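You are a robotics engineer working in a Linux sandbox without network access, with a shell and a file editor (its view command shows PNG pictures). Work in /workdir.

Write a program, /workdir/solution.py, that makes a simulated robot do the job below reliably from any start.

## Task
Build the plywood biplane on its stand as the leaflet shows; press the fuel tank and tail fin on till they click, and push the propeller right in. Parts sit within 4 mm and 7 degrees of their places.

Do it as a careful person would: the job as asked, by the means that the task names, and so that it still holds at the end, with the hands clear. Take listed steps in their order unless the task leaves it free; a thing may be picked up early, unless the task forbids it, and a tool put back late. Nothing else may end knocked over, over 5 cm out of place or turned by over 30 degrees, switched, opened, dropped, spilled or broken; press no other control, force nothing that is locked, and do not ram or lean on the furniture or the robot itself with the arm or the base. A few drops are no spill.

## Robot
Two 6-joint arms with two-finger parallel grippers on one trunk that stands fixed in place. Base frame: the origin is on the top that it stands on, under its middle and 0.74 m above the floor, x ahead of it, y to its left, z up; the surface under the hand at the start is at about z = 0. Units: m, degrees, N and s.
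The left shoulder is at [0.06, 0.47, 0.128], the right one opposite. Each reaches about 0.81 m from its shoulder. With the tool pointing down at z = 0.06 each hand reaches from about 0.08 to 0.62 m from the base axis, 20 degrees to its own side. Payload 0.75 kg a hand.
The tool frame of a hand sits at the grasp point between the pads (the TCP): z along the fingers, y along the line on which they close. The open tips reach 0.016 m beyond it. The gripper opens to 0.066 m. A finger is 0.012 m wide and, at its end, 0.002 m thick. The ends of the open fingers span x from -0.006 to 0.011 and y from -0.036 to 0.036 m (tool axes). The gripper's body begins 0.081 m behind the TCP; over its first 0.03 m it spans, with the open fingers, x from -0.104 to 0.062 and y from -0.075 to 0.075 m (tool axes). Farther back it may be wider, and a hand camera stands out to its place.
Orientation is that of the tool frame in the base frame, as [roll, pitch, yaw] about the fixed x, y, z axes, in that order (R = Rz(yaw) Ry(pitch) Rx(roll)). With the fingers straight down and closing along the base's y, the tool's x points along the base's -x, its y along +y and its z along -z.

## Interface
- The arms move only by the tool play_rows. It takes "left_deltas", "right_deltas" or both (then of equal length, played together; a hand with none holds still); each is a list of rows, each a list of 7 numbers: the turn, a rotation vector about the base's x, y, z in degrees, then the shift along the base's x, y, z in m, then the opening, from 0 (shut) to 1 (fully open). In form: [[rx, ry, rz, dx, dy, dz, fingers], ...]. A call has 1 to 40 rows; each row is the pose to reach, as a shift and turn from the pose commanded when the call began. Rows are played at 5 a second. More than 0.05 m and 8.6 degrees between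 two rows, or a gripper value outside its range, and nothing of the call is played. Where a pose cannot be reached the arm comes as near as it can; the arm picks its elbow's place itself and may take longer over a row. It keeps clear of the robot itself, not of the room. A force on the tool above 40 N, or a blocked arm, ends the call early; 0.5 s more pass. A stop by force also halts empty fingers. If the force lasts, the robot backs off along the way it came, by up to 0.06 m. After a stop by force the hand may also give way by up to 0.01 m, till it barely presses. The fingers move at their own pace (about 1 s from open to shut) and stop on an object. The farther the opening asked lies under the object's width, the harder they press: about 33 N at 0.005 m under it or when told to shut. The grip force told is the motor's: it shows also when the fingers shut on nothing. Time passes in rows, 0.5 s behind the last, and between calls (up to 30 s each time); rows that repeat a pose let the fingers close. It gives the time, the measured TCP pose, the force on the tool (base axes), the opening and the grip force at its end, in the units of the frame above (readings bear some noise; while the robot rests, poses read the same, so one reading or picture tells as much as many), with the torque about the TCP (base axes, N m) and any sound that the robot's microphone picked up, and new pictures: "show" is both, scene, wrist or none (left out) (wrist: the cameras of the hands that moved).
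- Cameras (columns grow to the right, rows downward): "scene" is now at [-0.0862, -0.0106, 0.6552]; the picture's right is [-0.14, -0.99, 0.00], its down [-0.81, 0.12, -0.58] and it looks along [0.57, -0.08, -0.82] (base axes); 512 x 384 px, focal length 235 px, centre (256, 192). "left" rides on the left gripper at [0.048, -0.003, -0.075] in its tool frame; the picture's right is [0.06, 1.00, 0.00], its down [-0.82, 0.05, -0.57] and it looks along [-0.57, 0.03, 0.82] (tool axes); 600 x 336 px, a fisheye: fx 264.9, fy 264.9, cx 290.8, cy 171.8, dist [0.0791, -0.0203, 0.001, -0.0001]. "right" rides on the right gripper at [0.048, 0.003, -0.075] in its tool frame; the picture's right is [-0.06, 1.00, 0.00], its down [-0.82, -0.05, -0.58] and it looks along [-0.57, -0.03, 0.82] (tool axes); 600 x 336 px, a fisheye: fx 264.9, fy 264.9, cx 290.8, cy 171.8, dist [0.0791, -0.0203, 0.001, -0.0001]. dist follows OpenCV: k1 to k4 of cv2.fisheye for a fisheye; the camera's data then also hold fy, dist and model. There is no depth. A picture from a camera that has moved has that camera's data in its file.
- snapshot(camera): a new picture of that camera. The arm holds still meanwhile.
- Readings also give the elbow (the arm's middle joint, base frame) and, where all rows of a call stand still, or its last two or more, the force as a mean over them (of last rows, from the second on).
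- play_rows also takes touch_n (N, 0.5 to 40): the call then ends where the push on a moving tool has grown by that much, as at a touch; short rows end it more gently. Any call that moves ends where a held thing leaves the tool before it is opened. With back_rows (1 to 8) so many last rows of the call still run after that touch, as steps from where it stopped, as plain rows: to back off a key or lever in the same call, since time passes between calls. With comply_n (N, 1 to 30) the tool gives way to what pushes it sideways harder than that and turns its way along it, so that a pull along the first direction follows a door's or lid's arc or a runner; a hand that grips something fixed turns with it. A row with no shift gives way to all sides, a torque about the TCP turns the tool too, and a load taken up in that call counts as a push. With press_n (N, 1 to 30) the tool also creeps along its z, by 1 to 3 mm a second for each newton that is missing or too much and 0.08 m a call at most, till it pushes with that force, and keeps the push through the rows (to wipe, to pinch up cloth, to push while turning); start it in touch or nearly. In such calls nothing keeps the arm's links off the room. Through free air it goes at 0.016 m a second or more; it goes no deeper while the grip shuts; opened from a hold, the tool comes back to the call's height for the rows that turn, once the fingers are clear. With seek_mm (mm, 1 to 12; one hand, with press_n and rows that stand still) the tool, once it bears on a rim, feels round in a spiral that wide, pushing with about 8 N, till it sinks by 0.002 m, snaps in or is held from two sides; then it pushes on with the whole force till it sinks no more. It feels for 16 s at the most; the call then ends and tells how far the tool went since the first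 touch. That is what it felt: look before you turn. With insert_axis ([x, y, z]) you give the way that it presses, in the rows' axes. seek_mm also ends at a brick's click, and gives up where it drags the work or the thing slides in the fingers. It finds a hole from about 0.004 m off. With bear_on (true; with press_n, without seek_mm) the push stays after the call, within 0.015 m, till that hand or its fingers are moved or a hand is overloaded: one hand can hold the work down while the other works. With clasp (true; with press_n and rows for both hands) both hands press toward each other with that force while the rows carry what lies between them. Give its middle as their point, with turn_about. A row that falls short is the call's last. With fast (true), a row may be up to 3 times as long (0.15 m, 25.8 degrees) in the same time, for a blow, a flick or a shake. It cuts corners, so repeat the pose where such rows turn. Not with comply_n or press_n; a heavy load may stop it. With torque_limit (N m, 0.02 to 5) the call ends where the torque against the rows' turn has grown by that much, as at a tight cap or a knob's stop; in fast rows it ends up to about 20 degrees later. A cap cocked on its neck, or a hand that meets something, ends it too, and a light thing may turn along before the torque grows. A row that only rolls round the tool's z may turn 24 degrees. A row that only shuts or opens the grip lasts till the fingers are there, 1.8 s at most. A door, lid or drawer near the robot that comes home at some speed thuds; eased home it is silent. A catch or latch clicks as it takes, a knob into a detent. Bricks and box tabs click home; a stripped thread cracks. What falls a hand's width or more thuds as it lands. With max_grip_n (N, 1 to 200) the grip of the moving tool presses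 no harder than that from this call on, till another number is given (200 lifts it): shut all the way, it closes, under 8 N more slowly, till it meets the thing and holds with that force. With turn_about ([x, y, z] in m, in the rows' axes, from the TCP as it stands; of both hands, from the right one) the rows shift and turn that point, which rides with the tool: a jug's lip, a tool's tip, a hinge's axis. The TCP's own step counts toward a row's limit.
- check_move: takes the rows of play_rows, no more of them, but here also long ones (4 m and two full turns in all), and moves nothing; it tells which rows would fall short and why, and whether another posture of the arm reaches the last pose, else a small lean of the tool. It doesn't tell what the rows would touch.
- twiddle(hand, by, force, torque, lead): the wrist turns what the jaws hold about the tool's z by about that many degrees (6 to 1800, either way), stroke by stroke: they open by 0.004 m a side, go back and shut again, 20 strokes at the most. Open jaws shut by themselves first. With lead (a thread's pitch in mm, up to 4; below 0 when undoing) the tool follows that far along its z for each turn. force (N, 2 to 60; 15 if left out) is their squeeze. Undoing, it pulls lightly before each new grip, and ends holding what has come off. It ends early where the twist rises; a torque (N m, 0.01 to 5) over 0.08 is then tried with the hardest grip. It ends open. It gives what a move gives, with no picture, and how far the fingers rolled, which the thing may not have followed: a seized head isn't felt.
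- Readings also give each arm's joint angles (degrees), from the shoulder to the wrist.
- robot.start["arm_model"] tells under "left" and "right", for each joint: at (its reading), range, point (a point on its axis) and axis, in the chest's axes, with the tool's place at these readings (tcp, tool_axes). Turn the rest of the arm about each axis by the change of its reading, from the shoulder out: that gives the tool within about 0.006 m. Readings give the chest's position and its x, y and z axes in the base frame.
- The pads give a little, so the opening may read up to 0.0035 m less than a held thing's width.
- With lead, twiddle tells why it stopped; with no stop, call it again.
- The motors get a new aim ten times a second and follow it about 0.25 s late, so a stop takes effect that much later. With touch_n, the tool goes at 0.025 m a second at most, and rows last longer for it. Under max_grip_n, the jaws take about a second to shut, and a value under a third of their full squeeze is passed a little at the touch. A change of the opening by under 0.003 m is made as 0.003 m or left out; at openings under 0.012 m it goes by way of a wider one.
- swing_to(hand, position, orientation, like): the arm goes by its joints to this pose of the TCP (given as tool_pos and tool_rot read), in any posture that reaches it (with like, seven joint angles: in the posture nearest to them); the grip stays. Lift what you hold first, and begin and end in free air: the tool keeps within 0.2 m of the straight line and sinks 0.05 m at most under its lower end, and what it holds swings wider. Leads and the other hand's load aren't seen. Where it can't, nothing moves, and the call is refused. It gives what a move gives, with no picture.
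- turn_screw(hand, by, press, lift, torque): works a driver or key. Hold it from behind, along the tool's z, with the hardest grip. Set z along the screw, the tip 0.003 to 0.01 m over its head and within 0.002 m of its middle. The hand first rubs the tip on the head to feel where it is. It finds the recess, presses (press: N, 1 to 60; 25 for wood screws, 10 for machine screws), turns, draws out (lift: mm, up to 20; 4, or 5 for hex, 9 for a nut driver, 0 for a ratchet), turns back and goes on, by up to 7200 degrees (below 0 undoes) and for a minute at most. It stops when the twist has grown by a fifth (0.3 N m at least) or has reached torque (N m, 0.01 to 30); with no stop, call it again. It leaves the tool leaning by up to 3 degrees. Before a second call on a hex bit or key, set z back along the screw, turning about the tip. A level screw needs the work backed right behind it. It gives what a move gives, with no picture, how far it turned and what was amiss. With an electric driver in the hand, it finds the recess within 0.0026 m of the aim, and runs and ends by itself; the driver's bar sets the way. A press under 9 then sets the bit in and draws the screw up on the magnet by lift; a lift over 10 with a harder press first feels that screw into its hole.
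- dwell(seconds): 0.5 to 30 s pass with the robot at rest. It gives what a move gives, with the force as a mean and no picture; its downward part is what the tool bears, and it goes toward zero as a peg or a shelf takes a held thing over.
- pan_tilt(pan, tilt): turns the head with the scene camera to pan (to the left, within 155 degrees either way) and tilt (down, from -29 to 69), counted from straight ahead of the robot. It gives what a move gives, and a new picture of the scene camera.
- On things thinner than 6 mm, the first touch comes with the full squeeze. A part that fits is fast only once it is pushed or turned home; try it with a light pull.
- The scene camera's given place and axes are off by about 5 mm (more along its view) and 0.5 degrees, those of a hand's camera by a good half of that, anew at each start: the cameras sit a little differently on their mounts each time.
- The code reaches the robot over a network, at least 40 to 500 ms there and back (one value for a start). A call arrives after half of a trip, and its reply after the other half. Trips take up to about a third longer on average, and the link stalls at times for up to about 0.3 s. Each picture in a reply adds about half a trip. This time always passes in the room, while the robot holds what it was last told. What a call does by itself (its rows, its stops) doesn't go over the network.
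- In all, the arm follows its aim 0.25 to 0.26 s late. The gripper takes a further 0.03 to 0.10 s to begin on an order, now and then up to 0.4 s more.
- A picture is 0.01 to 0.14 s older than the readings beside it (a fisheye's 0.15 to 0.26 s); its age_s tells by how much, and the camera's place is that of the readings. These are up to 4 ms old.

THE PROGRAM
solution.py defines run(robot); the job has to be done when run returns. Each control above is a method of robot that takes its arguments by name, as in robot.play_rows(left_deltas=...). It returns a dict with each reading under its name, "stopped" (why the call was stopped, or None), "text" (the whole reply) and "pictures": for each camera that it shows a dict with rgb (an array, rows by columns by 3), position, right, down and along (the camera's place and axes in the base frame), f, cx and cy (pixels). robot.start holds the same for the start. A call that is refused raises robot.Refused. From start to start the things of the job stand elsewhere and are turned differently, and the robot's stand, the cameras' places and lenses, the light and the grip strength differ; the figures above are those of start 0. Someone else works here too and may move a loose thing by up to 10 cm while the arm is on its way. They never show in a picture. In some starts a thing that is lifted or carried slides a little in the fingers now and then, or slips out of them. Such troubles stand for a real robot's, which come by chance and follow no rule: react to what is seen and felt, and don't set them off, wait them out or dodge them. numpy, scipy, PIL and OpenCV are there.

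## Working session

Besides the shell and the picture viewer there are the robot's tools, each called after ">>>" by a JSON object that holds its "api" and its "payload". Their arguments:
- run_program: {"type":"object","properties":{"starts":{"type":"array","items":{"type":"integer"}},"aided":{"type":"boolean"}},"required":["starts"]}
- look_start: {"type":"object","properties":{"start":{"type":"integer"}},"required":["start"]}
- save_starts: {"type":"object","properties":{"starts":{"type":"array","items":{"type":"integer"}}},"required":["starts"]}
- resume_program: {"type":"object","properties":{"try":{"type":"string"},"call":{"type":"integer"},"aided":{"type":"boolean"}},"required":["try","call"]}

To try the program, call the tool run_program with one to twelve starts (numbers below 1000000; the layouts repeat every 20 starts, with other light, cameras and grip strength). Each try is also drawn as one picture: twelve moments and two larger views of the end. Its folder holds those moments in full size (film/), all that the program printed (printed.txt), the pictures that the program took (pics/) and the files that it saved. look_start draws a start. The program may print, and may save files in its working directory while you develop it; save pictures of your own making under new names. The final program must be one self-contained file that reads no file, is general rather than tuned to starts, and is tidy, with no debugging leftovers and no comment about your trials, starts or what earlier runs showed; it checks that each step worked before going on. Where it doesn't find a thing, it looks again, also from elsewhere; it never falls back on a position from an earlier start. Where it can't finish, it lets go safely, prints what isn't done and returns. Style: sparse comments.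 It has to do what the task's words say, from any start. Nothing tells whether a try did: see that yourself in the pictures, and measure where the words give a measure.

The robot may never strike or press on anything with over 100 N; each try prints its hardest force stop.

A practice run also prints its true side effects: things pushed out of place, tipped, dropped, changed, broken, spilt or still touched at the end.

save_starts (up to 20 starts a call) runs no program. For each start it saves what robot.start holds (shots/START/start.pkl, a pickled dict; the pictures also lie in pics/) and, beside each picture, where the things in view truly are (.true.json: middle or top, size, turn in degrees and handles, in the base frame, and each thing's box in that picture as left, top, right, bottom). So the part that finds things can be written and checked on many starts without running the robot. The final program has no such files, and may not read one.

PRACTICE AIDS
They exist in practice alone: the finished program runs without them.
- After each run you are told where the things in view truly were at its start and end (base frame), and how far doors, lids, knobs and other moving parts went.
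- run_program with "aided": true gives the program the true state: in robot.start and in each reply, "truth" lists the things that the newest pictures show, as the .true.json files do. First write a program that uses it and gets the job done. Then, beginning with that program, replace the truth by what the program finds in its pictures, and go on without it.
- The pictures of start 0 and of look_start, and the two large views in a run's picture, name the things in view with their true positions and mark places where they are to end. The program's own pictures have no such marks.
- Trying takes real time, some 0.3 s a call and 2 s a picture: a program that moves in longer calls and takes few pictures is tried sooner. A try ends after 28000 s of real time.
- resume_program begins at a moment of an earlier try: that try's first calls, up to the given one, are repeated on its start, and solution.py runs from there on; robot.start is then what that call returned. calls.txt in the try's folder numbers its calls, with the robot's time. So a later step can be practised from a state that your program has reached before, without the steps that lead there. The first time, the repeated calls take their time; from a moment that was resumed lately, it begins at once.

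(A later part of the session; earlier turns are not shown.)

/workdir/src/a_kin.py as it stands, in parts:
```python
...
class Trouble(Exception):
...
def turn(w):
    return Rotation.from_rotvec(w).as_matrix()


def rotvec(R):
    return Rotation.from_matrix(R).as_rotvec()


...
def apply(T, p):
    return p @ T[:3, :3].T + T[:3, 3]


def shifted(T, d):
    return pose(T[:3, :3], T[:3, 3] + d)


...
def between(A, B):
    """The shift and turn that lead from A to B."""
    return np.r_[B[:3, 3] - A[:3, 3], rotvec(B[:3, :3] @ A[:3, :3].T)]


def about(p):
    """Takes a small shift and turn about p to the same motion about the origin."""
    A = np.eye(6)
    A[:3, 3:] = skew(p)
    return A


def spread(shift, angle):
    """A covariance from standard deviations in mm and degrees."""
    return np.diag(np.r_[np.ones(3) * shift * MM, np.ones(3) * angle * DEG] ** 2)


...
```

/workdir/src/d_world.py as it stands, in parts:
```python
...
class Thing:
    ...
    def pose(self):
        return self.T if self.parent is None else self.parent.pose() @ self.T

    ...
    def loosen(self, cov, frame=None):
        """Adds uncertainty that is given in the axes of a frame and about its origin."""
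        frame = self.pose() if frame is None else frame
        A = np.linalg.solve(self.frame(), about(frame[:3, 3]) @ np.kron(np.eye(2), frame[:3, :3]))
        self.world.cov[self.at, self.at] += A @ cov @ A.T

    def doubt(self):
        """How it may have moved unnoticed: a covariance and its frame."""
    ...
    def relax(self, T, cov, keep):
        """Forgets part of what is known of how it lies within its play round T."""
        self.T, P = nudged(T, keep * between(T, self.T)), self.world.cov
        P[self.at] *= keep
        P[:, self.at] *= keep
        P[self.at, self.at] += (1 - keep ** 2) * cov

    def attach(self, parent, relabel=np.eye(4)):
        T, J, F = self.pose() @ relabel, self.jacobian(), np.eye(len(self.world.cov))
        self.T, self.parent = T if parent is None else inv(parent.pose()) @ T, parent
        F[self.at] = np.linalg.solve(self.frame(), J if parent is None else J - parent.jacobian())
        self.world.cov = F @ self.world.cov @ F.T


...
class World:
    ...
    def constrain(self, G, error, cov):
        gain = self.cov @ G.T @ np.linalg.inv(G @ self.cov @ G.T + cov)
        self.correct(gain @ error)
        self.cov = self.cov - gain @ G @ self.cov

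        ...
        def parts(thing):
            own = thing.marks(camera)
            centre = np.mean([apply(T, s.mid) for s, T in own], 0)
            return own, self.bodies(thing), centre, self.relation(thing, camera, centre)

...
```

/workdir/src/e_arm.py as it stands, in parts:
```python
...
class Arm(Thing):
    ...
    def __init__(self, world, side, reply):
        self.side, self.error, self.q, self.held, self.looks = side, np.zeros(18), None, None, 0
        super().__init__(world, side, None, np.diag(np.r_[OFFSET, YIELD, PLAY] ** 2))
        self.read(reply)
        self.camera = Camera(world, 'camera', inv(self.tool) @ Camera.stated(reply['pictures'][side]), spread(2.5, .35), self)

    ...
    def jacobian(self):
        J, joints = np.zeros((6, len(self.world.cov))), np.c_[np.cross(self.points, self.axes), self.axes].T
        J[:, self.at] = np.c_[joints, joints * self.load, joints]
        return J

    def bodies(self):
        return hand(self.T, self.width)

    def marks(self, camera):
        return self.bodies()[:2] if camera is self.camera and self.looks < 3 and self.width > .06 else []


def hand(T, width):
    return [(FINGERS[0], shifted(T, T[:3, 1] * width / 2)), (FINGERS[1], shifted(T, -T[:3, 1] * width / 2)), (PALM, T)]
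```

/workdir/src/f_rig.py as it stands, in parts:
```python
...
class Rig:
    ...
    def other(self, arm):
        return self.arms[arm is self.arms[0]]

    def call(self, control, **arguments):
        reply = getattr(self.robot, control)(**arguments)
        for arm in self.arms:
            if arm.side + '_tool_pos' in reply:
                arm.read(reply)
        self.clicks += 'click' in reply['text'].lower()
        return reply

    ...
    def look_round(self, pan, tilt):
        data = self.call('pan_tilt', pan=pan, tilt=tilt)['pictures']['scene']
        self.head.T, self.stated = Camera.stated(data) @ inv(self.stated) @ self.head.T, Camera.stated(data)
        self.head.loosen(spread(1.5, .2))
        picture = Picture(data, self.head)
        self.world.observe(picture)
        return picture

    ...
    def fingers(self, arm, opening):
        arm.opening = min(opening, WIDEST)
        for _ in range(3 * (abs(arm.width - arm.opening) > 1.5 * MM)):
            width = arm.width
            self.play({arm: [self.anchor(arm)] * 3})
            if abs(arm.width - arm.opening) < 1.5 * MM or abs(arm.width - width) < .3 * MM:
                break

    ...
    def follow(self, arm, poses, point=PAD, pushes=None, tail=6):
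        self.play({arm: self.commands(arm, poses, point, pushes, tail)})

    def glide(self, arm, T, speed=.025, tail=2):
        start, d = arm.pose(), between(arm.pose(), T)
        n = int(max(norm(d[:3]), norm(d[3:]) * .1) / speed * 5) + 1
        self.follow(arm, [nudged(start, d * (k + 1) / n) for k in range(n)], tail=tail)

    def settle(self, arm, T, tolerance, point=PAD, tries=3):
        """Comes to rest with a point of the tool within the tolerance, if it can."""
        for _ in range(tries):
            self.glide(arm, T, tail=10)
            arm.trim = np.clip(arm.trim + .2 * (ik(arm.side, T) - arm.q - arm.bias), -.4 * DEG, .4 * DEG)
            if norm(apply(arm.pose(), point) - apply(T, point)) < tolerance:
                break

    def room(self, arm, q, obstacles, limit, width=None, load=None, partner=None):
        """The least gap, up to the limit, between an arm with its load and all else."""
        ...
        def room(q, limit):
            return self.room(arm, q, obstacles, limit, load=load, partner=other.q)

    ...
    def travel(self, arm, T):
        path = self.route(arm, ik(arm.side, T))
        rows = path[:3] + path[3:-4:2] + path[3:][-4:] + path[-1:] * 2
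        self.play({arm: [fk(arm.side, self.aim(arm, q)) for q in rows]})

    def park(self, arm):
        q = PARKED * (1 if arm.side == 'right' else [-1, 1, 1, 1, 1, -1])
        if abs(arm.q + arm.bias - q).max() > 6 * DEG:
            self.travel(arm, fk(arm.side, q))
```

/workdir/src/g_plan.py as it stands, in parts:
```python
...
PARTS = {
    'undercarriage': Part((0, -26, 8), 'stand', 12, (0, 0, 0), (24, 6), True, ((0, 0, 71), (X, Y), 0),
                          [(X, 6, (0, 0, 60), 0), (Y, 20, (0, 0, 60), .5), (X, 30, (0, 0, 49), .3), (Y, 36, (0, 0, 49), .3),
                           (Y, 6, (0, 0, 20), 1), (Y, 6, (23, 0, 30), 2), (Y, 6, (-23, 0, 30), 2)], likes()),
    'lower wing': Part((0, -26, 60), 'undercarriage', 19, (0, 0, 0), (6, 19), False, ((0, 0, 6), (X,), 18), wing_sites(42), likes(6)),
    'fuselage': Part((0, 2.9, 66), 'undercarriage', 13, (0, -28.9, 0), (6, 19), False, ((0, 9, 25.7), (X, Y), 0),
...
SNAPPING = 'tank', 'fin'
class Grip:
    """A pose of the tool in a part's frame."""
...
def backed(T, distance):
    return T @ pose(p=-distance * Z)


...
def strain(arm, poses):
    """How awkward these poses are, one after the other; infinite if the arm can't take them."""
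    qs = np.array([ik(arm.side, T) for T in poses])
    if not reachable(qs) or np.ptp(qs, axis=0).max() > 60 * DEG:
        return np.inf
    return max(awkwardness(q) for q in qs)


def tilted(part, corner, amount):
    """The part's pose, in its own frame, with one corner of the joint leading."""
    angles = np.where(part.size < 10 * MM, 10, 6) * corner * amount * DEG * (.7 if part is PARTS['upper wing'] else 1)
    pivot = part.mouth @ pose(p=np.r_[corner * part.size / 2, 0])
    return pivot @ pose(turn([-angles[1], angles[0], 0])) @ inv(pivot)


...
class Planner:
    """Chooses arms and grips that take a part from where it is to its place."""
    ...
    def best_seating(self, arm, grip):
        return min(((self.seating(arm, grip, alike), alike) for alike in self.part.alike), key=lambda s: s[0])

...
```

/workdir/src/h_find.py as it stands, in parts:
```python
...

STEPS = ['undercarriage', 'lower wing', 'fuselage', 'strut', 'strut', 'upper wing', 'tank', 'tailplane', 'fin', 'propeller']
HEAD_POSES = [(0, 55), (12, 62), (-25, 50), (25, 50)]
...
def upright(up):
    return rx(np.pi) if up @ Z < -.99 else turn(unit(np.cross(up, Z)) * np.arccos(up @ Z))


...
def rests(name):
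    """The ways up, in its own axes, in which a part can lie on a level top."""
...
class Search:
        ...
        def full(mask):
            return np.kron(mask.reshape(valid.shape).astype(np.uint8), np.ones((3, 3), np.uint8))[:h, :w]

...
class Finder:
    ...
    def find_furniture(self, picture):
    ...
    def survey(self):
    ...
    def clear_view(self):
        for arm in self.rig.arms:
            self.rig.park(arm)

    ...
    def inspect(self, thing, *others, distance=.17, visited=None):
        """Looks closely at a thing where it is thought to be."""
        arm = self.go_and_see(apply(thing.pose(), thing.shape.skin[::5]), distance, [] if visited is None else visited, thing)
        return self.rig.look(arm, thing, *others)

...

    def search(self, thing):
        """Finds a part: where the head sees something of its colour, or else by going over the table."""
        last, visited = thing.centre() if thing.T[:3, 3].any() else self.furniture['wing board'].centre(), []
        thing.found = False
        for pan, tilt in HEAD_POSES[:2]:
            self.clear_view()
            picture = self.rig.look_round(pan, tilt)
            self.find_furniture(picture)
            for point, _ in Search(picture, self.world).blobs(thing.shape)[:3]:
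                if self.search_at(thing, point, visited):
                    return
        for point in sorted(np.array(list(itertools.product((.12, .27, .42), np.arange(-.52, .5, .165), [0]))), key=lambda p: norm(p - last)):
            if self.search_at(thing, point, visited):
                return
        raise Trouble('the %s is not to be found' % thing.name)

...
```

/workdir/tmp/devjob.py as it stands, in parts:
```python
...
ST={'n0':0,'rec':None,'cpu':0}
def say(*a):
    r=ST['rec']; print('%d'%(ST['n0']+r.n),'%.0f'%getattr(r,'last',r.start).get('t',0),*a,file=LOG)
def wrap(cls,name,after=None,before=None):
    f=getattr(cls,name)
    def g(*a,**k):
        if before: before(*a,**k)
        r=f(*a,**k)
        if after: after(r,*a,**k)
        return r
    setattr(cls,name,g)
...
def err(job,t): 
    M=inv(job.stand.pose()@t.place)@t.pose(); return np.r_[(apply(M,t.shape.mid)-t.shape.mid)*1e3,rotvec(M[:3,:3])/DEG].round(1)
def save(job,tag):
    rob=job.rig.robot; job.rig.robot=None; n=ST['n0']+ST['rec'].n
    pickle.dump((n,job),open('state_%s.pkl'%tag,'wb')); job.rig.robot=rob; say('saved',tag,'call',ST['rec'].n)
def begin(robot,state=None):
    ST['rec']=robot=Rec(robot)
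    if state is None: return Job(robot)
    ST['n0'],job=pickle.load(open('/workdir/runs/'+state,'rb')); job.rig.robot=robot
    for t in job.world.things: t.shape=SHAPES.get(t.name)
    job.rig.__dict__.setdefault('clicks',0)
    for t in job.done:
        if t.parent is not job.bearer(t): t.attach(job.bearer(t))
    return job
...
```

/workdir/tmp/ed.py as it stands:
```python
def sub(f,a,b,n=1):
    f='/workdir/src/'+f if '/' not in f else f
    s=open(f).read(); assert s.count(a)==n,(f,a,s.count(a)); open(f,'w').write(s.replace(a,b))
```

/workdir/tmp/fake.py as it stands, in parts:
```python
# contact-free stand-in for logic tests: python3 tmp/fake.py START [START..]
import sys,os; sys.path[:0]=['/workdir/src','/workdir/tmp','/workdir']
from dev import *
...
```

```bash
cd /workdir; cp src/i_job.py tmp/i_job_old.py; cat > src/i_job.py <<'E'
from h_find import *
# ---------------------------------------------------------------- the job

LOOSENESS = spread(np.array([.2, .2, .3]), np.array([.5, 1.1, .6]))


class Fitting:
    """Joins a held part to its bearer: one corner of the joint goes in first and feels for the walls.

    A stage is the corner's place (x, y and height in mm from the joint's entry), the tilt and the push (N).
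    """

    def __init__(self, job, arm, thing, corner):
        self.job, self.rig, self.arm, self.thing, self.part, self.corner = job, job.rig, arm, thing, PARTS[thing.name], corner
        self.axes, self.tip = self.part.mouth[:3, :3], apply(self.part.mouth, np.r_[corner * self.part.size / 2, 0])
        self.inward, self.depth = corner * (1 if self.part.male else -1), self.part.depth / MM
        self.stage, self.entered = None, False

    def tool(self, stage):
        shift = self.axes @ (stage[:3] * MM + self.part.depth * Z)
        return self.job.goal(self.thing, self.entered) @ pose(p=shift) @ tilted(self.part, self.corner, stage[3]) @ inv(self.thing.T)

    def place(self):
        return ((apply(inv(self.job.goal(self.thing)) @ self.thing.pose(), self.tip) - self.tip) @ self.axes - self.part.depth * Z) / MM

    def go(self, place, tilt, push=(0, 0, 0), rows=8, tail=4):
        stage = np.r_[place, tilt, push]
        stages = np.linspace(self.stage, stage, rows + 1)[1:]
        pushes = stages[:, 4:] @ (self.job.goal(self.thing)[:3, :3] @ self.axes).T
        self.rig.follow(self.arm, [self.tool(s) for s in stages], apply(self.thing.T, self.tip), pushes, tail)
        self.stage = stage

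    def look(self, touched=True):
        bearer = self.job.bearer(self.thing)
        self.job.watch(self.arm, self.thing, touched, bearer)
        if not (bearer.seen or self.job.stand.seen):
            raise Trouble('the %s is not where it should be' % bearer.name)
        return self.place()

    def hover(self):
        rig, arm, aside = self.rig, self.arm, -2.6 * self.inward
        self.stage = np.r_[aside, 14, 1, 0, 0, 0]
        if norm(self.place()) > 40:
            rig.travel(arm, self.tool(self.stage + [0, 0, 20, 0, 0, 0, 0]))
            self.look(False)
        rig.glide(arm, self.tool(self.stage), tail=4)
        self.look(False)
        self.stage[2] = 4
        for _ in range(3):
            rig.settle(arm, self.tool(self.stage), MM, apply(self.thing.T, self.tip), 1)
            if abs(self.look(False)[:2] - aside).max() < 1.3:
                break

    def enter(self):
        self.hover()
        self.go(np.r_[self.stage[:2], -.5], 1, -2 * Z)
        beyond = np.full(2, .6)
        for rows in (12, 6, 6, 6):
            self.go(np.r_[beyond * self.inward, -1], 1, np.r_[.2 * self.inward, -2], rows)
            place = self.look()
            short = -place[:2] * self.inward
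            if place[2] < (-2.3 if short.max() < .7 else -3.4) or short.min() < -2:
                break
            beyond += np.clip(short + .8, 0, 2)
        return place[2] < -2.2

    def slide(self):
        x, y, z = self.stage[:3] = self.place()
        self.go([x / 2, y / 2, z - .5], 0, np.r_[.1 * self.inward, -2], rows=10)
        height = self.look()[2] + self.depth
        self.entered = True
        if self.thing.name == 'upper wing' and height < self.depth - 1:
            # Lifted clear, the struts stand upright again.
            self.go([0, 0, 10 - self.depth], 0, rows=5, tail=8)
            self.look()
            self.go([0, 0, 5 - self.depth], 0, -Z, rows=6, tail=6)
            return self.look()[2] + self.depth < 9
        for force in (2.5, 4, 6):
            if height < (3.3 if self.thing.name in SNAPPING else 1) or height > self.depth - 1:
                break
            self.stage[2] = height - self.depth
            self.go([0, 0, -self.depth], 0, -force * Z, rows=6 + int(height), tail=6)
            height = self.look()[2] + self.depth
        return height < min(4, self.depth / 2)

    def snap(self):
        for force in (11, 17, 24):
            if self.rig.clicks == self.thing.clicks:
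                self.go([0, 0, -self.depth], 0, -force * Z)
        self.go([0, 0, -self.depth], 0, -Z)
        self.look()

    def withdraw(self):
        self.go([0, 0, 10], 0, rows=10 - int(self.place()[2]) // 2)
        if self.look()[2] < 2:
            raise Trouble('the %s is stuck' % self.thing.name)


class Job(Finder):
    def __init__(self, robot):
        super().__init__(Rig(robot))
        self.stand, self.done, self.tried = self.furniture['stand'], [], []
        self.stand.place = pose()
        for thing in self.parts:
            thing.place, thing.clicks, thing.stuck = PARTS[thing.name].place.copy(), 0, False
        self.parts[4].place[0, 3] *= -1

    def bearer(self, thing):
        return next(t for t in [self.stand] + self.parts if t.name == PARTS[thing.name].on)

    def goal(self, thing, upright=False):
        """Where a part belongs: on its bearer as that stands, or as it would stand if nothing tilted it."""
        bearer = self.parts[1] if upright and thing.name == 'upper wing' else self.bearer(thing)
        T = bearer.pose()
        if upright and bearer is not self.stand:
            mouth = PARTS[bearer.name].mouth
            G = self.goal(bearer, True) @ mouth
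            T = G @ pose(rz(rotvec((inv(G) @ T @ mouth)[:3, :3])[2])) @ inv(mouth)
        return T @ inv(bearer.place) @ thing.place

    def misfit(self, thing):
        """How far a part's joint is aside, short of home, and turned."""
        mouth = PARTS[thing.name].mouth
        d = between(pose(), inv(self.goal(thing) @ mouth) @ thing.pose() @ mouth)
        return norm(d[:2]), d[2], norm(d[3:])

    def joined(self, thing):
        aside, short, turned = self.misfit(thing)
        return aside < 4 * MM and -4 * MM < short < PARTS[thing.name].depth - MM and turned < 12 * DEG

    def home(self, thing, tolerance):
        return thing.seen and self.joined(thing) and self.misfit(thing)[1] < tolerance and self.misfit(thing)[2] < 5 * DEG

    def shaken(self):
        self.stand.loosen(spread(np.array([1, 1, .01]), np.array([.02, .02, .5])))
        for thing in self.done:
            thing.relax(inv(thing.parent.place) @ thing.place, LOOSENESS, .7)

    def watch(self, arm, thing, touched=False, *others):
        """Looks at a part in the hand, or about to be, and at the model."""
        if touched:
            self.shaken()
        if thing is arm.held:
            if arm.empty():
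                raise Trouble('the %s has slipped out' % thing.name)
            thing.loosen(spread(.3, .6) if touched else spread(.1, .2), arm.pose() @ pose(p=PAD))
        self.rig.look(arm, thing, self.stand, *others)
        if not thing.seen:
            raise Trouble('the %s is not where it should be' % thing.name)

    def take(self, arm, thing, grip):
        rig = self.rig

        def target(back=0.):
            return backed(thing.pose() @ grip.T, back)

        self.tried.append((arm, grip))
        rig.fingers(arm, grip.opening)
        rig.travel(arm, target(.05))
        self.watch(arm, thing)
        rig.glide(arm, target(.024), tail=4)
        self.watch(arm, thing)
        rig.settle(arm, target(), 1.2 * MM, tries=2)
        rig.fingers(arm, 0)
        if abs(arm.width + 1.5 * MM - grip.width) > 3.5 * MM:
            thing.found = thing.parent in rig.arms
            raise Trouble('the fingers did not close on the %s' % thing.name)
        thing.attach(arm)
        thing.loosen(*thing.doubt())
        thing.loosen(spread(1.5, 2), arm.pose() @ pose(p=PAD))
        arm.held, arm.grip, thing.stuck = thing, grip, False
        self.world.constrain(about(-apply(target(), PAD))[:3].T.dot(arm.pose()[:3, 1])[None] @ (thing.jacobian() - arm.jacobian()),
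                             -apply(thing.T @ grip.T, PAD)[1:2], np.eye(1) * (.4 * MM) ** 2)

    def release(self, arm):
        rig = self.rig
        rig.glide(arm, arm.pose(), tail=6)
        arm.held = None
        rig.fingers(arm, arm.width + 13 * MM)
        rig.glide(arm, backed(arm.pose(), .04))

    def leave(self, thing):
        """Notes that a part is left on its joint, down which it may slide."""
        short, part = max(self.misfit(thing)[1], 0), PARTS[thing.name]
        thing.attach(self.bearer(thing))
        thing.T = shifted(thing.T, -short / 2 * part.out * (part.out @ Z))
        thing.loosen(spread(.4 + abs(part.out) * (1 + short / MM / 2), 1.5))

    def put_down(self, arm):
        """Lays a held part on a free spot of the table."""
        rig, thing, options = self.rig, arm.held, []
        others, R = self.world.bodies(arm, thing), thing.pose()[:3, :3]
        for up, yaw in itertools.product([*rests(thing.name), R[2]], range(-180, 180, 30)):
            level = rz(yaw * DEG) @ upright(R @ up) @ R
            for x, y in itertools.product(np.arange(.12, .46, .055), np.arange(-.33, .34, .055)):
                T = pose(level, (x, y, 2 * MM - (thing.shape.corners @ level[2]).min())) @ inv(thing.T)
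                tipping = 6 * all(up @ rest < .99 for rest in rests(thing.name))
                options.append((strain(arm, [T]) + 2 * T[2, 2] + tipping + 2 * norm(between(arm.pose(), T)[:3]), T))
        for margin in (.04, .015):
            for cost, T in sorted(options, key=lambda o: o[0]):
                load = [(thing.shape, T @ thing.T)]
                if cost < np.inf and gap(load, others + FIXTURES, margin) >= margin and rig.room(arm, ik(arm.side, T), others, .002, arm.width + .013) > 0:
                    rig.travel(arm, shifted(T, .03 * Z))
                    rig.glide(arm, T)
                    thing.attach(None)
                    thing.loosen(spread(3, 5))
                    return self.release(arm)
        raise Trouble('no place to lay the %s down' % thing.name)

    def fetch(self, thing):
        """Gets a part into the hand that can fit it."""
        rig = self.rig
        for _ in range(5):
            plan = Planner(rig, thing, self.goal(thing)).plan(self.tried)
            arm, grip, _ = plan[0]
            if arm.held is not thing:
                rig.park(rig.other(arm))
                self.take(arm, thing, grip)
                self.retreat(arm)
            elif len(plan) == 1:
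                return arm
            else:
                giver, (arm, grip, meeting) = arm, plan[1]
                rig.travel(giver, meeting @ inv(thing.T))
                self.watch(giver, thing)
                self.take(arm, thing, grip)
                self.release(giver)
                rig.park(giver)
            self.watch(arm, thing)
        raise Trouble('no grip to fit the %s with' % thing.name)

    def seat(self, arm, thing):
        planner = Planner(self.rig, thing, self.goal(thing))
        alike = planner.best_seating(arm, Grip(inv(thing.T), arm.grip.width, 0))[1]
        thing.attach(arm, inv(alike))
        thing.clicks = self.rig.clicks
        corners = planner.corners(arm, Grip(inv(thing.T), arm.grip.width, 0), self.goal(thing))
        for _, corner in (corners * 5)[:5]:
            fitting = Fitting(self, arm, thing, corner)
            if fitting.enter() and fitting.slide():
                if thing.name in SNAPPING:
                    fitting.snap()
                self.leave(thing)
                self.release(arm)
                return self.watch(arm, thing, True, self.bearer(thing))
            fitting.withdraw()
        raise Trouble('the %s does not go on' % thing.name)

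    def poking(self, point, axes, width):
        """An arm, and a pose in which its fingertips, open along one of the axes, can press down on a point."""
        options, obstacles = [], self.world.bodies(*self.rig.arms)
        for arm, axis, sign, lean in itertools.product(self.rig.arms, axes, (1, -1), range(-45, 46, 15)):
            approach = turn(axis * lean * DEG) @ -Z
            R = np.c_[np.cross(axis * sign, approach), axis * sign, approach]
            tip = np.array([4 - 4.9 * np.sign(round(R[2, 0], 2)), 0, 16]) * MM
            T = pose(R, point - R @ tip)
            options.append((strain(arm, [T, shifted(T, .03 * Z)]) + abs(lean) / 15, arm, T, tip))
        for cost, arm, T, tip in sorted(options, key=lambda o: o[0]):
            if cost < np.inf and all(self.rig.room(arm, ik(arm.side, shifted(T, up * Z)), obstacles, .004, width) > .002 for up in (.004, .03)):
                return arm, T, tip
        raise Trouble('no way to press')

    def press(self, thing, forces):
        """Presses a part down with the fingertips, harder each time, till it clicks."""
        rig, (point, axes, width), clicks = self.rig, PARTS[thing.name].spot, self.rig.clicks
        point, width = np.array(point) * MM, width * MM
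        arm, T, tip = self.poking(apply(thing.pose(), point), [self.stand.pose()[:3, :3] @ axis for axis in axes], width)

        def target(height=0.):
            return shifted(T, apply(thing.pose(), point) - apply(T, tip) + height * Z)

        rig.park(rig.other(arm))
        rig.travel(arm, target(.03))
        self.watch(arm, thing, True)
        rig.fingers(arm, width)
        rig.glide(arm, target(.008), tail=4)
        rig.look(arm, thing)
        rig.settle(arm, target(.003), MM, tip, 2)
        for before, force in zip([0, *forces], forces):
            rig.follow(arm, [target()] * 8, tip, np.outer(np.linspace(before, force, 8), -Z), 4)
            if rig.clicks > clicks:
                break
        rig.follow(arm, [target()] * 8, tip, np.outer(np.linspace(force, 0, 8), -Z), 0)
        rig.glide(arm, target(.03))
        self.leave(thing)
        self.inspect(thing, self.bearer(thing))

    def fit(self, thing):
        if thing.parent not in self.rig.arms:
            self.locate(thing)
        if thing.parent is not self.bearer(thing) or thing.stuck or not self.joined(thing):
            self.seat(self.fetch(thing), thing)
        silent = thing.name in SNAPPING and thing.clicks == self.rig.clicks
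        if not (silent or self.home(thing, 1.5 * MM)):
            self.inspect(thing, self.bearer(thing))
        if thing.seen and self.joined(thing) and (silent or not self.home(thing, 1.5 * MM)):
            self.press(thing, (12, 19, 26, 32) if thing.name in SNAPPING else (6,))
        silent = thing.name in SNAPPING and thing.clicks == self.rig.clicks
        if not self.home(thing, (1 if silent else 2.3) * MM):
            thing.stuck = True
            raise Trouble('the %s is not home' % thing.name)
        thing.relax(inv(thing.parent.place) @ thing.place, LOOSENESS, .5)
        self.done.append(thing)

    def retreat(self, arm):
        """Draws a hand, with what it holds, back from what is near."""
        rig, thing = self.rig, arm.held
        if thing:
            way = self.goal(thing)[:3, :3] @ PARTS[thing.name].out if self.joined(thing) else Z
            return rig.glide(arm, shifted(arm.pose(), .04 * way))
        if arm.opening == 0 and arm.width > 2 * MM:
            rig.fingers(arm, arm.width + 13 * MM)
        if rig.room(arm, arm.q + arm.bias, self.world.bodies(arm), .02) < .015:
            rig.glide(arm, backed(arm.pose(), .04))

    def recover(self, thing):
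        """After a mishap: finds out what the hands still hold, and gets them clear."""
        rig = self.rig
        rig.call('dwell', seconds=1)
        holders = [arm for arm in rig.arms if arm.held and not arm.empty()]
        for arm in rig.arms:
            arm.held = thing if arm in holders and (arm is thing.parent or thing.parent not in holders) else None
            if arm.held and arm is not thing.parent:
                thing.attach(arm)
        if thing.parent in rig.arms and not holders:
            if self.joined(thing):
                self.leave(thing)
            else:
                thing.attach(None)
                thing.found = False
        for arm in sorted(rig.arms, key=lambda arm: arm.held is not None):
            if arm.held is None or rig.room(arm, arm.q + arm.bias, self.world.bodies(arm, thing), .03, load=(thing.shape, thing.T)) < .03:
                self.retreat(arm)
        if holders:
            self.look_over()

    def build(self):
        for thing in self.parts:
            self.tried = []
            for attempt in range(10):
                try:
                    if attempt:
                        self.recover(thing)
                    if thing.parent in self.rig.arms:
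                        self.regain(thing, attempt % 3 == 0)
                    self.fit(thing)
                    break
                except (Trouble, self.rig.robot.Refused) as trouble:
                    print(trouble)
            else:
                raise Trouble('giving up on the %s' % thing.name)

    def regain(self, thing, afresh):
        """Sees how a part lies in the hand; if that fails, or if it is to be gripped afresh, lays it down."""
        arm = thing.parent
        thing.loosen(*thing.doubt())
        self.rig.look(arm, thing)
        if afresh or not thing.seen:
            self.put_down(arm)
E
python3 - <<'E'
import sys; sys.path.insert(0,'/workdir/tmp')
from ed import sub
sub('e_arm.py','''    def bodies(self):
        return hand(self.T, self.width)
''','''    def bodies(self):
        return hand(self.T, self.width)

    def empty(self):
        return self.held is None or self.width < self.grip.width - 4.5 * MM
''')
sub('e_arm.py','self.held, self.looks = side, np.zeros(18), None, None, 0','self.held, self.grip, self.looks = side, np.zeros(18), None, None, None, 0')
sub('h_find.py','''    def search(self, thing):
''','''    def look_over(self):
        self.clear_view()
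        for pan, tilt in HEAD_POSES:
            self.find_furniture(self.rig.look_round(pan, tilt))
            if all(t.seen for t in self.furniture.values() if t.name != 'leaflet'):
                break

    def locate(self, thing):
        """Looks for a part where it was, then there again if what it lay on has been moved, then all over."""
        for _ in range(thing.found * (1 + (thing.parent is not None))):
            self.inspect(thing)
            if thing.seen:
                return
            if thing.parent is not None:
                self.look_over()
        self.search(thing)

    def search(self, thing):
''')
sub('/workdir/tmp/devjob.py','''    job.rig.__dict__.setdefault('clicks',0)
''','''    job.rig.__dict__.setdefault('clicks',0); job.__dict__.setdefault('tried',[])
    for t in job.parts: t.__dict__.setdefault('clicks',0); t.__dict__.setdefault('stuck',False)
''')
E
cat >> tmp/devjob.py <<'E'
def named(cls,name):
    wrap(cls,name,before=lambda s,*a,**k:say(' >',name,*[getattr(x,'name',x) for x in a]))
for n in('recover','put_down','press','search','look_over'): named(Job,n)
for n in('snap','withdraw'): named(Fitting,n)
_T=Trouble.__init__
def _ti(s,*a): Exception.__init__(s,*a); ST['rec'] and say(' TROUBLE',*a)
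Trouble.__init__=_ti
wrap(Job,'fit',lambda r,s,t:(say('DONE',t.name,err(s,t),'clicks',s.rig.clicks),save(s,len(s.done))))
def main(job,first=0,last=10):
    i_job.print=lambda *a:None
    try:
        if not job.stand.found: job.survey(); save(job,0)
        job.build(last)
    except Exception: say(traceback.format_exc()); print(traceback.format_exc()[-200:])
    say('cpu',time.process_time(),ST['cpu']); print('done',len(job.done))
E
sed -i 's/    def build(self):/    def build(self, last=10):/; s/        for thing in self.parts:\n            self.tried/X/' src/i_job.py
python3 - <<'E'
import sys; sys.path.insert(0,'/workdir/tmp')
from ed import sub
sub('i_job.py','''        for thing in self.parts:
            self.tried = []''','''        for thing in self.parts[len(self.done):last]:
            self.tried = []''')
E
cat > solution.py <<'E'
import sys; sys.path[:0]=['/workdir/tmp']
from devjob import *
def run(robot):
    main(begin(robot),last=9)
E
export OMP_NUM_THREADS=1; (time python3 tmp/fake.py 7) 2>&1 | tail -5 & (time python3 tmp/fake.py 2) 2>&1 | tail -5; wait; for s in 7 2; do grep -v -E "  look|stage|saved" /tmp/f$s/log.txt | cut -c1-170; done
```

```text
done 9

real	0m50.462s
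user	0m43.646s
sys	0m2.137s
done 9

real	0m58.184s
user	0m48.924s
sys	0m2.447s
0 0  identify stand True [286.  19.  42.] [ 0. -0.  1.]
0 0  identify wing board True [338. 363.   8.] [-0.  0.  1.]
0 0  identify fuselage board True [ 350. -247.   25.] [-0.  0.  1.]
0 0  identify leaflet True [595.  90. 133.] [-0. -0.  1.]
13 0  > search tank
17 0  identify tank True [191. 330.   6.] [-0.    0.01  1.  ]
19 0  > search fin
23 0  identify fin True [155. 188.   5.] [-0.99 -0.02 -0.14]
28 0  plan undercarriage 0.0 [('right', 6, [0.0, 0.0, 60.0], [0.0, 0.0, -1.0])]
36 71  took undercarriage w 4.8 [ 0. -0.  0. -0. -0. -0.]
38 0  plan undercarriage 0.0 [('right', 6, [0.0, -0.0, 60.0], [0.0, 0.0, -1.0])]
55 0 DONE undercarriage [ 0.  -0.1  0.  -0.1 -0.  -0. ] clicks 0
58 0  plan lower wing 0.3 [('left', 42, [0.0, 0.0, 3.0], [0.0, 0.0, -1.0])]
66 123  took lower wing w 40.7 [ 0. -0. -0.  0. -0.  0.]
68 0  plan lower wing 0.3 [('left', 42, [-0.0, 0.0, 3.0], [-0.0, 0.0, -1.0])]
85 0 DONE lower wing [-0.1  0.   0.1 -0.1  0.1 -0.1] clicks 0
89 0  plan fuselage 0.4 [('right', 18, [0.0, -29.0, 24.0], [0.0, 0.0, -1.0])]
97 181  took fuselage w 17.3 [ 0.   0.1 -0.   0.  -0.   0. ]
99 0  plan fuselage 0.2 [('right', 18, [0.0, -29.0, 24.0], [0.0, 0.0, -1.0])]
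116 0 DONE fuselage [ 0.1 -0.2 -0.   0.   0.1  0. ] clicks 0
119 0  plan strut 0.0 [('right', 6, [0.0, 0.0, 32.0], [0.0, 0.0, -1.0])]
127 235  took strut w 5.0 [ 0. -0.  0. -0. -0.  0.]
129 0  plan strut 0.0 [('right', 6, [-0.0, -0.0, 32.0], [-0.0, -0.0, -1.0])]
144 0 DONE strut [ 0.2  0.  -0.2 -0.2  0.4  0. ] clicks 0
147 0  plan strut 0.4 [('right', 36, [0.0, 0.0, 52.0], [0.0, 0.0, -1.0])]
155 281  took strut w 34.9 [-0.  0. -0. -0. -0.  0.]
157 0  plan strut 0.4 [('right', 36, [0.0, -0.0, 52.0], [0.0, 0.0, -1.0])]
172 0 DONE strut [ 0.3  0.1  0.3 -0.1  0.5 -0.1] clicks 0
176 0  plan upper wing 0.2 [('left', 48, [0.0, 0.0, 3.0], [0.0, 0.0, -1.0])]
184 336  took upper wing w 46.8 [ 0. -0. -0. -0. -0. -0.]
186 0  plan upper wing 0.2 [('left', 48, [-0.0, -0.0, 3.0], [0.0, -0.0, -1.0])]
205 0 DONE upper wing [-0.   0.   0.1 -0.1  0.  -0. ] clicks 0
208 0  plan tank 1.2 [('left', 20, [0.0, 0.0, 8.0], [0.0, 0.0, -1.0])]
216 390  took tank w 18.7 [ 0. -0. -0. -0.  0. -0.]
218 0  plan tank 0.7 [('left', 20, [-0.0, -0.0, 8.0], [0.0, -0.0, -1.0])]
229 0  > snap
238 0  > press tank (12, 19, 26, 32)
254 0 DONE tank [ 0.1 -0.  -0.1 -0.1  0.   0.1] clicks 0
258 0  plan tailplane 1.8 [('left', 34, [0.0, 0.0, 5.0], [0.0, 0.0, -1.0])]
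266 498  took tailplane w 32.9 [ 0. -0. -0. -0. -0.  0.]
268 0  plan tailplane 1.7 [('left', 34, [-0.0, -0.0, 5.0], [-0.0, -0.0, -1.0])]
285 0 DONE tailplane [ 0.1 -0.1 -0.1  0.2  0.1 -0.1] clicks 0
288 0  plan fin 5.2 [('left', 28, [0.0, -1.0, 8.0], [0.7, 0.0, -0.7])]
296 553  took fin w 26.8 [ 0.1 -0.   0.   0.  -0.   0. ]
298 0  plan fin 2.9 [('left', 28, [0.0, -1.0, 8.0], [0.7, 0.0, -0.7])]
309 0  > snap
318 0  > press fin (12, 19, 26, 32)
333 0 DONE fin [ 0.2 -0.1  0.1  0.2 -0.2 -0.1] clicks 0
333 0 cpu 45.716710558 3.8933234919999835
0 0  identify stand True [299.  51.  42.] [0. 0. 1.]
0 0  identify wing board True [285. 391.   8.] [0. 0. 1.]
0 0  identify fuselage board True [ 270. -256.   25.] [-0.  0.  1.]
0 0  identify leaflet True [524.  98. 132.] [-0.  0.  1.]
13 0  > search undercarriage
17 0  identify undercarriage True [118. -35.  36.] [ 0. -0.  1.]
20 0  > search tank
24 0  identify tank True [168. 298.  13.] [ 0.01 -0.06  1.  ]
26 0  > search fin
30 0  identify fin True [166. 157.   6.] [-0.99 -0.01 -0.15]
35 0  plan undercarriage 0.0 [('left', 6, [0.0, 0.0, 60.0], [0.0, 0.0, -1.0])]
44 95  took undercarriage w 4.8 [ 0.   0.2 -0.1  0.1 -0.  -0. ]
46 0  plan undercarriage 0.0 [('left', 6, [0.0, 0.0, 60.0], [0.0, -0.0, -1.0])]
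63 0 DONE undercarriage [ 0.1 -0.1  0.  -0.  -0.   0. ] clicks 0
66 0  plan lower wing 0.3 [('left', 42, [0.0, 0.0, 3.0], [0.0, 0.0, -1.0])]
74 145  took lower wing w 40.7 [ 0.1  0.   0.1  0.  -0.  -0. ]
76 0  plan lower wing 0.3 [('left', 42, [0.0, -0.0, 3.0], [-0.0, -0.0, -1.0])]
93 0 DONE lower wing [ 0.  -0.1 -0.1  0.   0.1  0.1] clicks 0
96 0  plan fuselage 0.8 [('right', 18, [0.0, -10.0, 22.0], [0.0, -0.3, -1.0])]
104 200  took fuselage w 17.3 [ 0.   0.  -0.1 -0.  -0.   0. ]
106 0  plan fuselage 0.7 [('right', 18, [0.0, -10.0, 22.0], [0.0, -0.3, -1.0])]
121 0 DONE fuselage [0.3 0.1 0.2 0.5 0.3 0. ] clicks 0
124 0  plan strut 0.7 [('right', 6, [0.0, 0.0, 32.0], [0.0, 0.3, -1.0])]
132 244  took strut w 5.0 [0. 0. 0. 0. 0. 0.]
134 0  plan strut 0.6 [('right', 6, [-0.0, -0.0, 32.0], [0.0, 0.3, -1.0])]
149 0 DONE strut [ 0.1  0.1  0.1  0.1 -0.1 -0.2] clicks 0
152 0  plan strut 1.4 [('right', 6, [0.0, 0.0, 54.0], [0.0, 0.5, -0.9])]
160 291  took strut w 4.8 [-0. -0. -0. -0.  0. -0.]
162 0  plan strut 0.9 [('right', 6, [0.0, -0.0, 54.0], [0.0, 0.5, -0.9])]
177 0 DONE strut [-0.2  2.4 -1.9 -0.7 -0.  -0.7] clicks 0
181 0  plan upper wing 0.0 [('left', 48, [0.0, 0.0, 3.0], [0.0, 0.0, -1.0])]
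189 343  took upper wing w 46.8 [ 0. -0.  0.  0. -0. -0.]
191 0  plan upper wing 0.0 [('left', 48, [0.0, 0.0, 3.0], [0.0, 0.0, -1.0])]
210 0 DONE upper wing [ 0.1  0.   0.  -0.1 -0.   0.1] clicks 0
213 0  plan tank 1.3 [('left', 20, [0.0, 0.0, 8.0], [0.0, 0.0, -1.0])]
222 405  took tank w 18.9 [-0.  0.  0.  0.  0.  0.]
224 0  plan tank 0.5 [('left', 20, [0.0, 0.0, 8.0], [-0.0, 0.0, -1.0])]
237 0  > snap
246 0  > press tank (12, 19, 26, 32)
261 0 DONE tank [-0.1  0.1  0.   0.2 -0.1 -0. ] clicks 0
263 0  plan tailplane 2.5 [('left', 34, [0.0, 0.0, 5.0], [0.0, 0.0, -1.0])]
271 500  took tailplane w 32.9 [ 0.  0.  0. -0. -0. -0.]
273 0  plan tailplane 1.9 [('left', 34, [-0.0, 0.0, 5.0], [-0.0, -0.0, -1.0])]
290 0 DONE tailplane [-0.1  0.2 -0.1 -0.3  0.1 -0.1] clicks 0
293 0  plan fin 5.7 [('left', 28, [0.0, -1.0, 8.0], [0.9, 0.0, 0.5]), ('right', 6, [0.0, 2.0, 22.0], [0.0, 0.0, -1.0])]
301 558  took fin w 26.8 [ 0.  0.  0.  0. -0.  0.]
303 0  plan fin 4.7 [('left', 28, [1.0, -1.0, 9.0], [0.9, 0.0, 0.5]), ('right', 6, [0.0, 2.0, 22.0], [0.0, 0.0, -1.0])]
314 587  took fin w 4.8 [-0.  -0.   0.2  0.  -0.   0. ]
319 0  plan fin 0.2 [('right', 6, [-0.0, 2.0, 22.0], [-0.0, 0.0, -1.0])]
330 0  > snap
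339 0  > press fin (12, 19, 26, 32)
354 0 DONE fin [ 0.2  0.1 -0.   0.2  0.2 -0.1] clicks 0
354 0 cpu 51.304178652 3.8362767630000154
```

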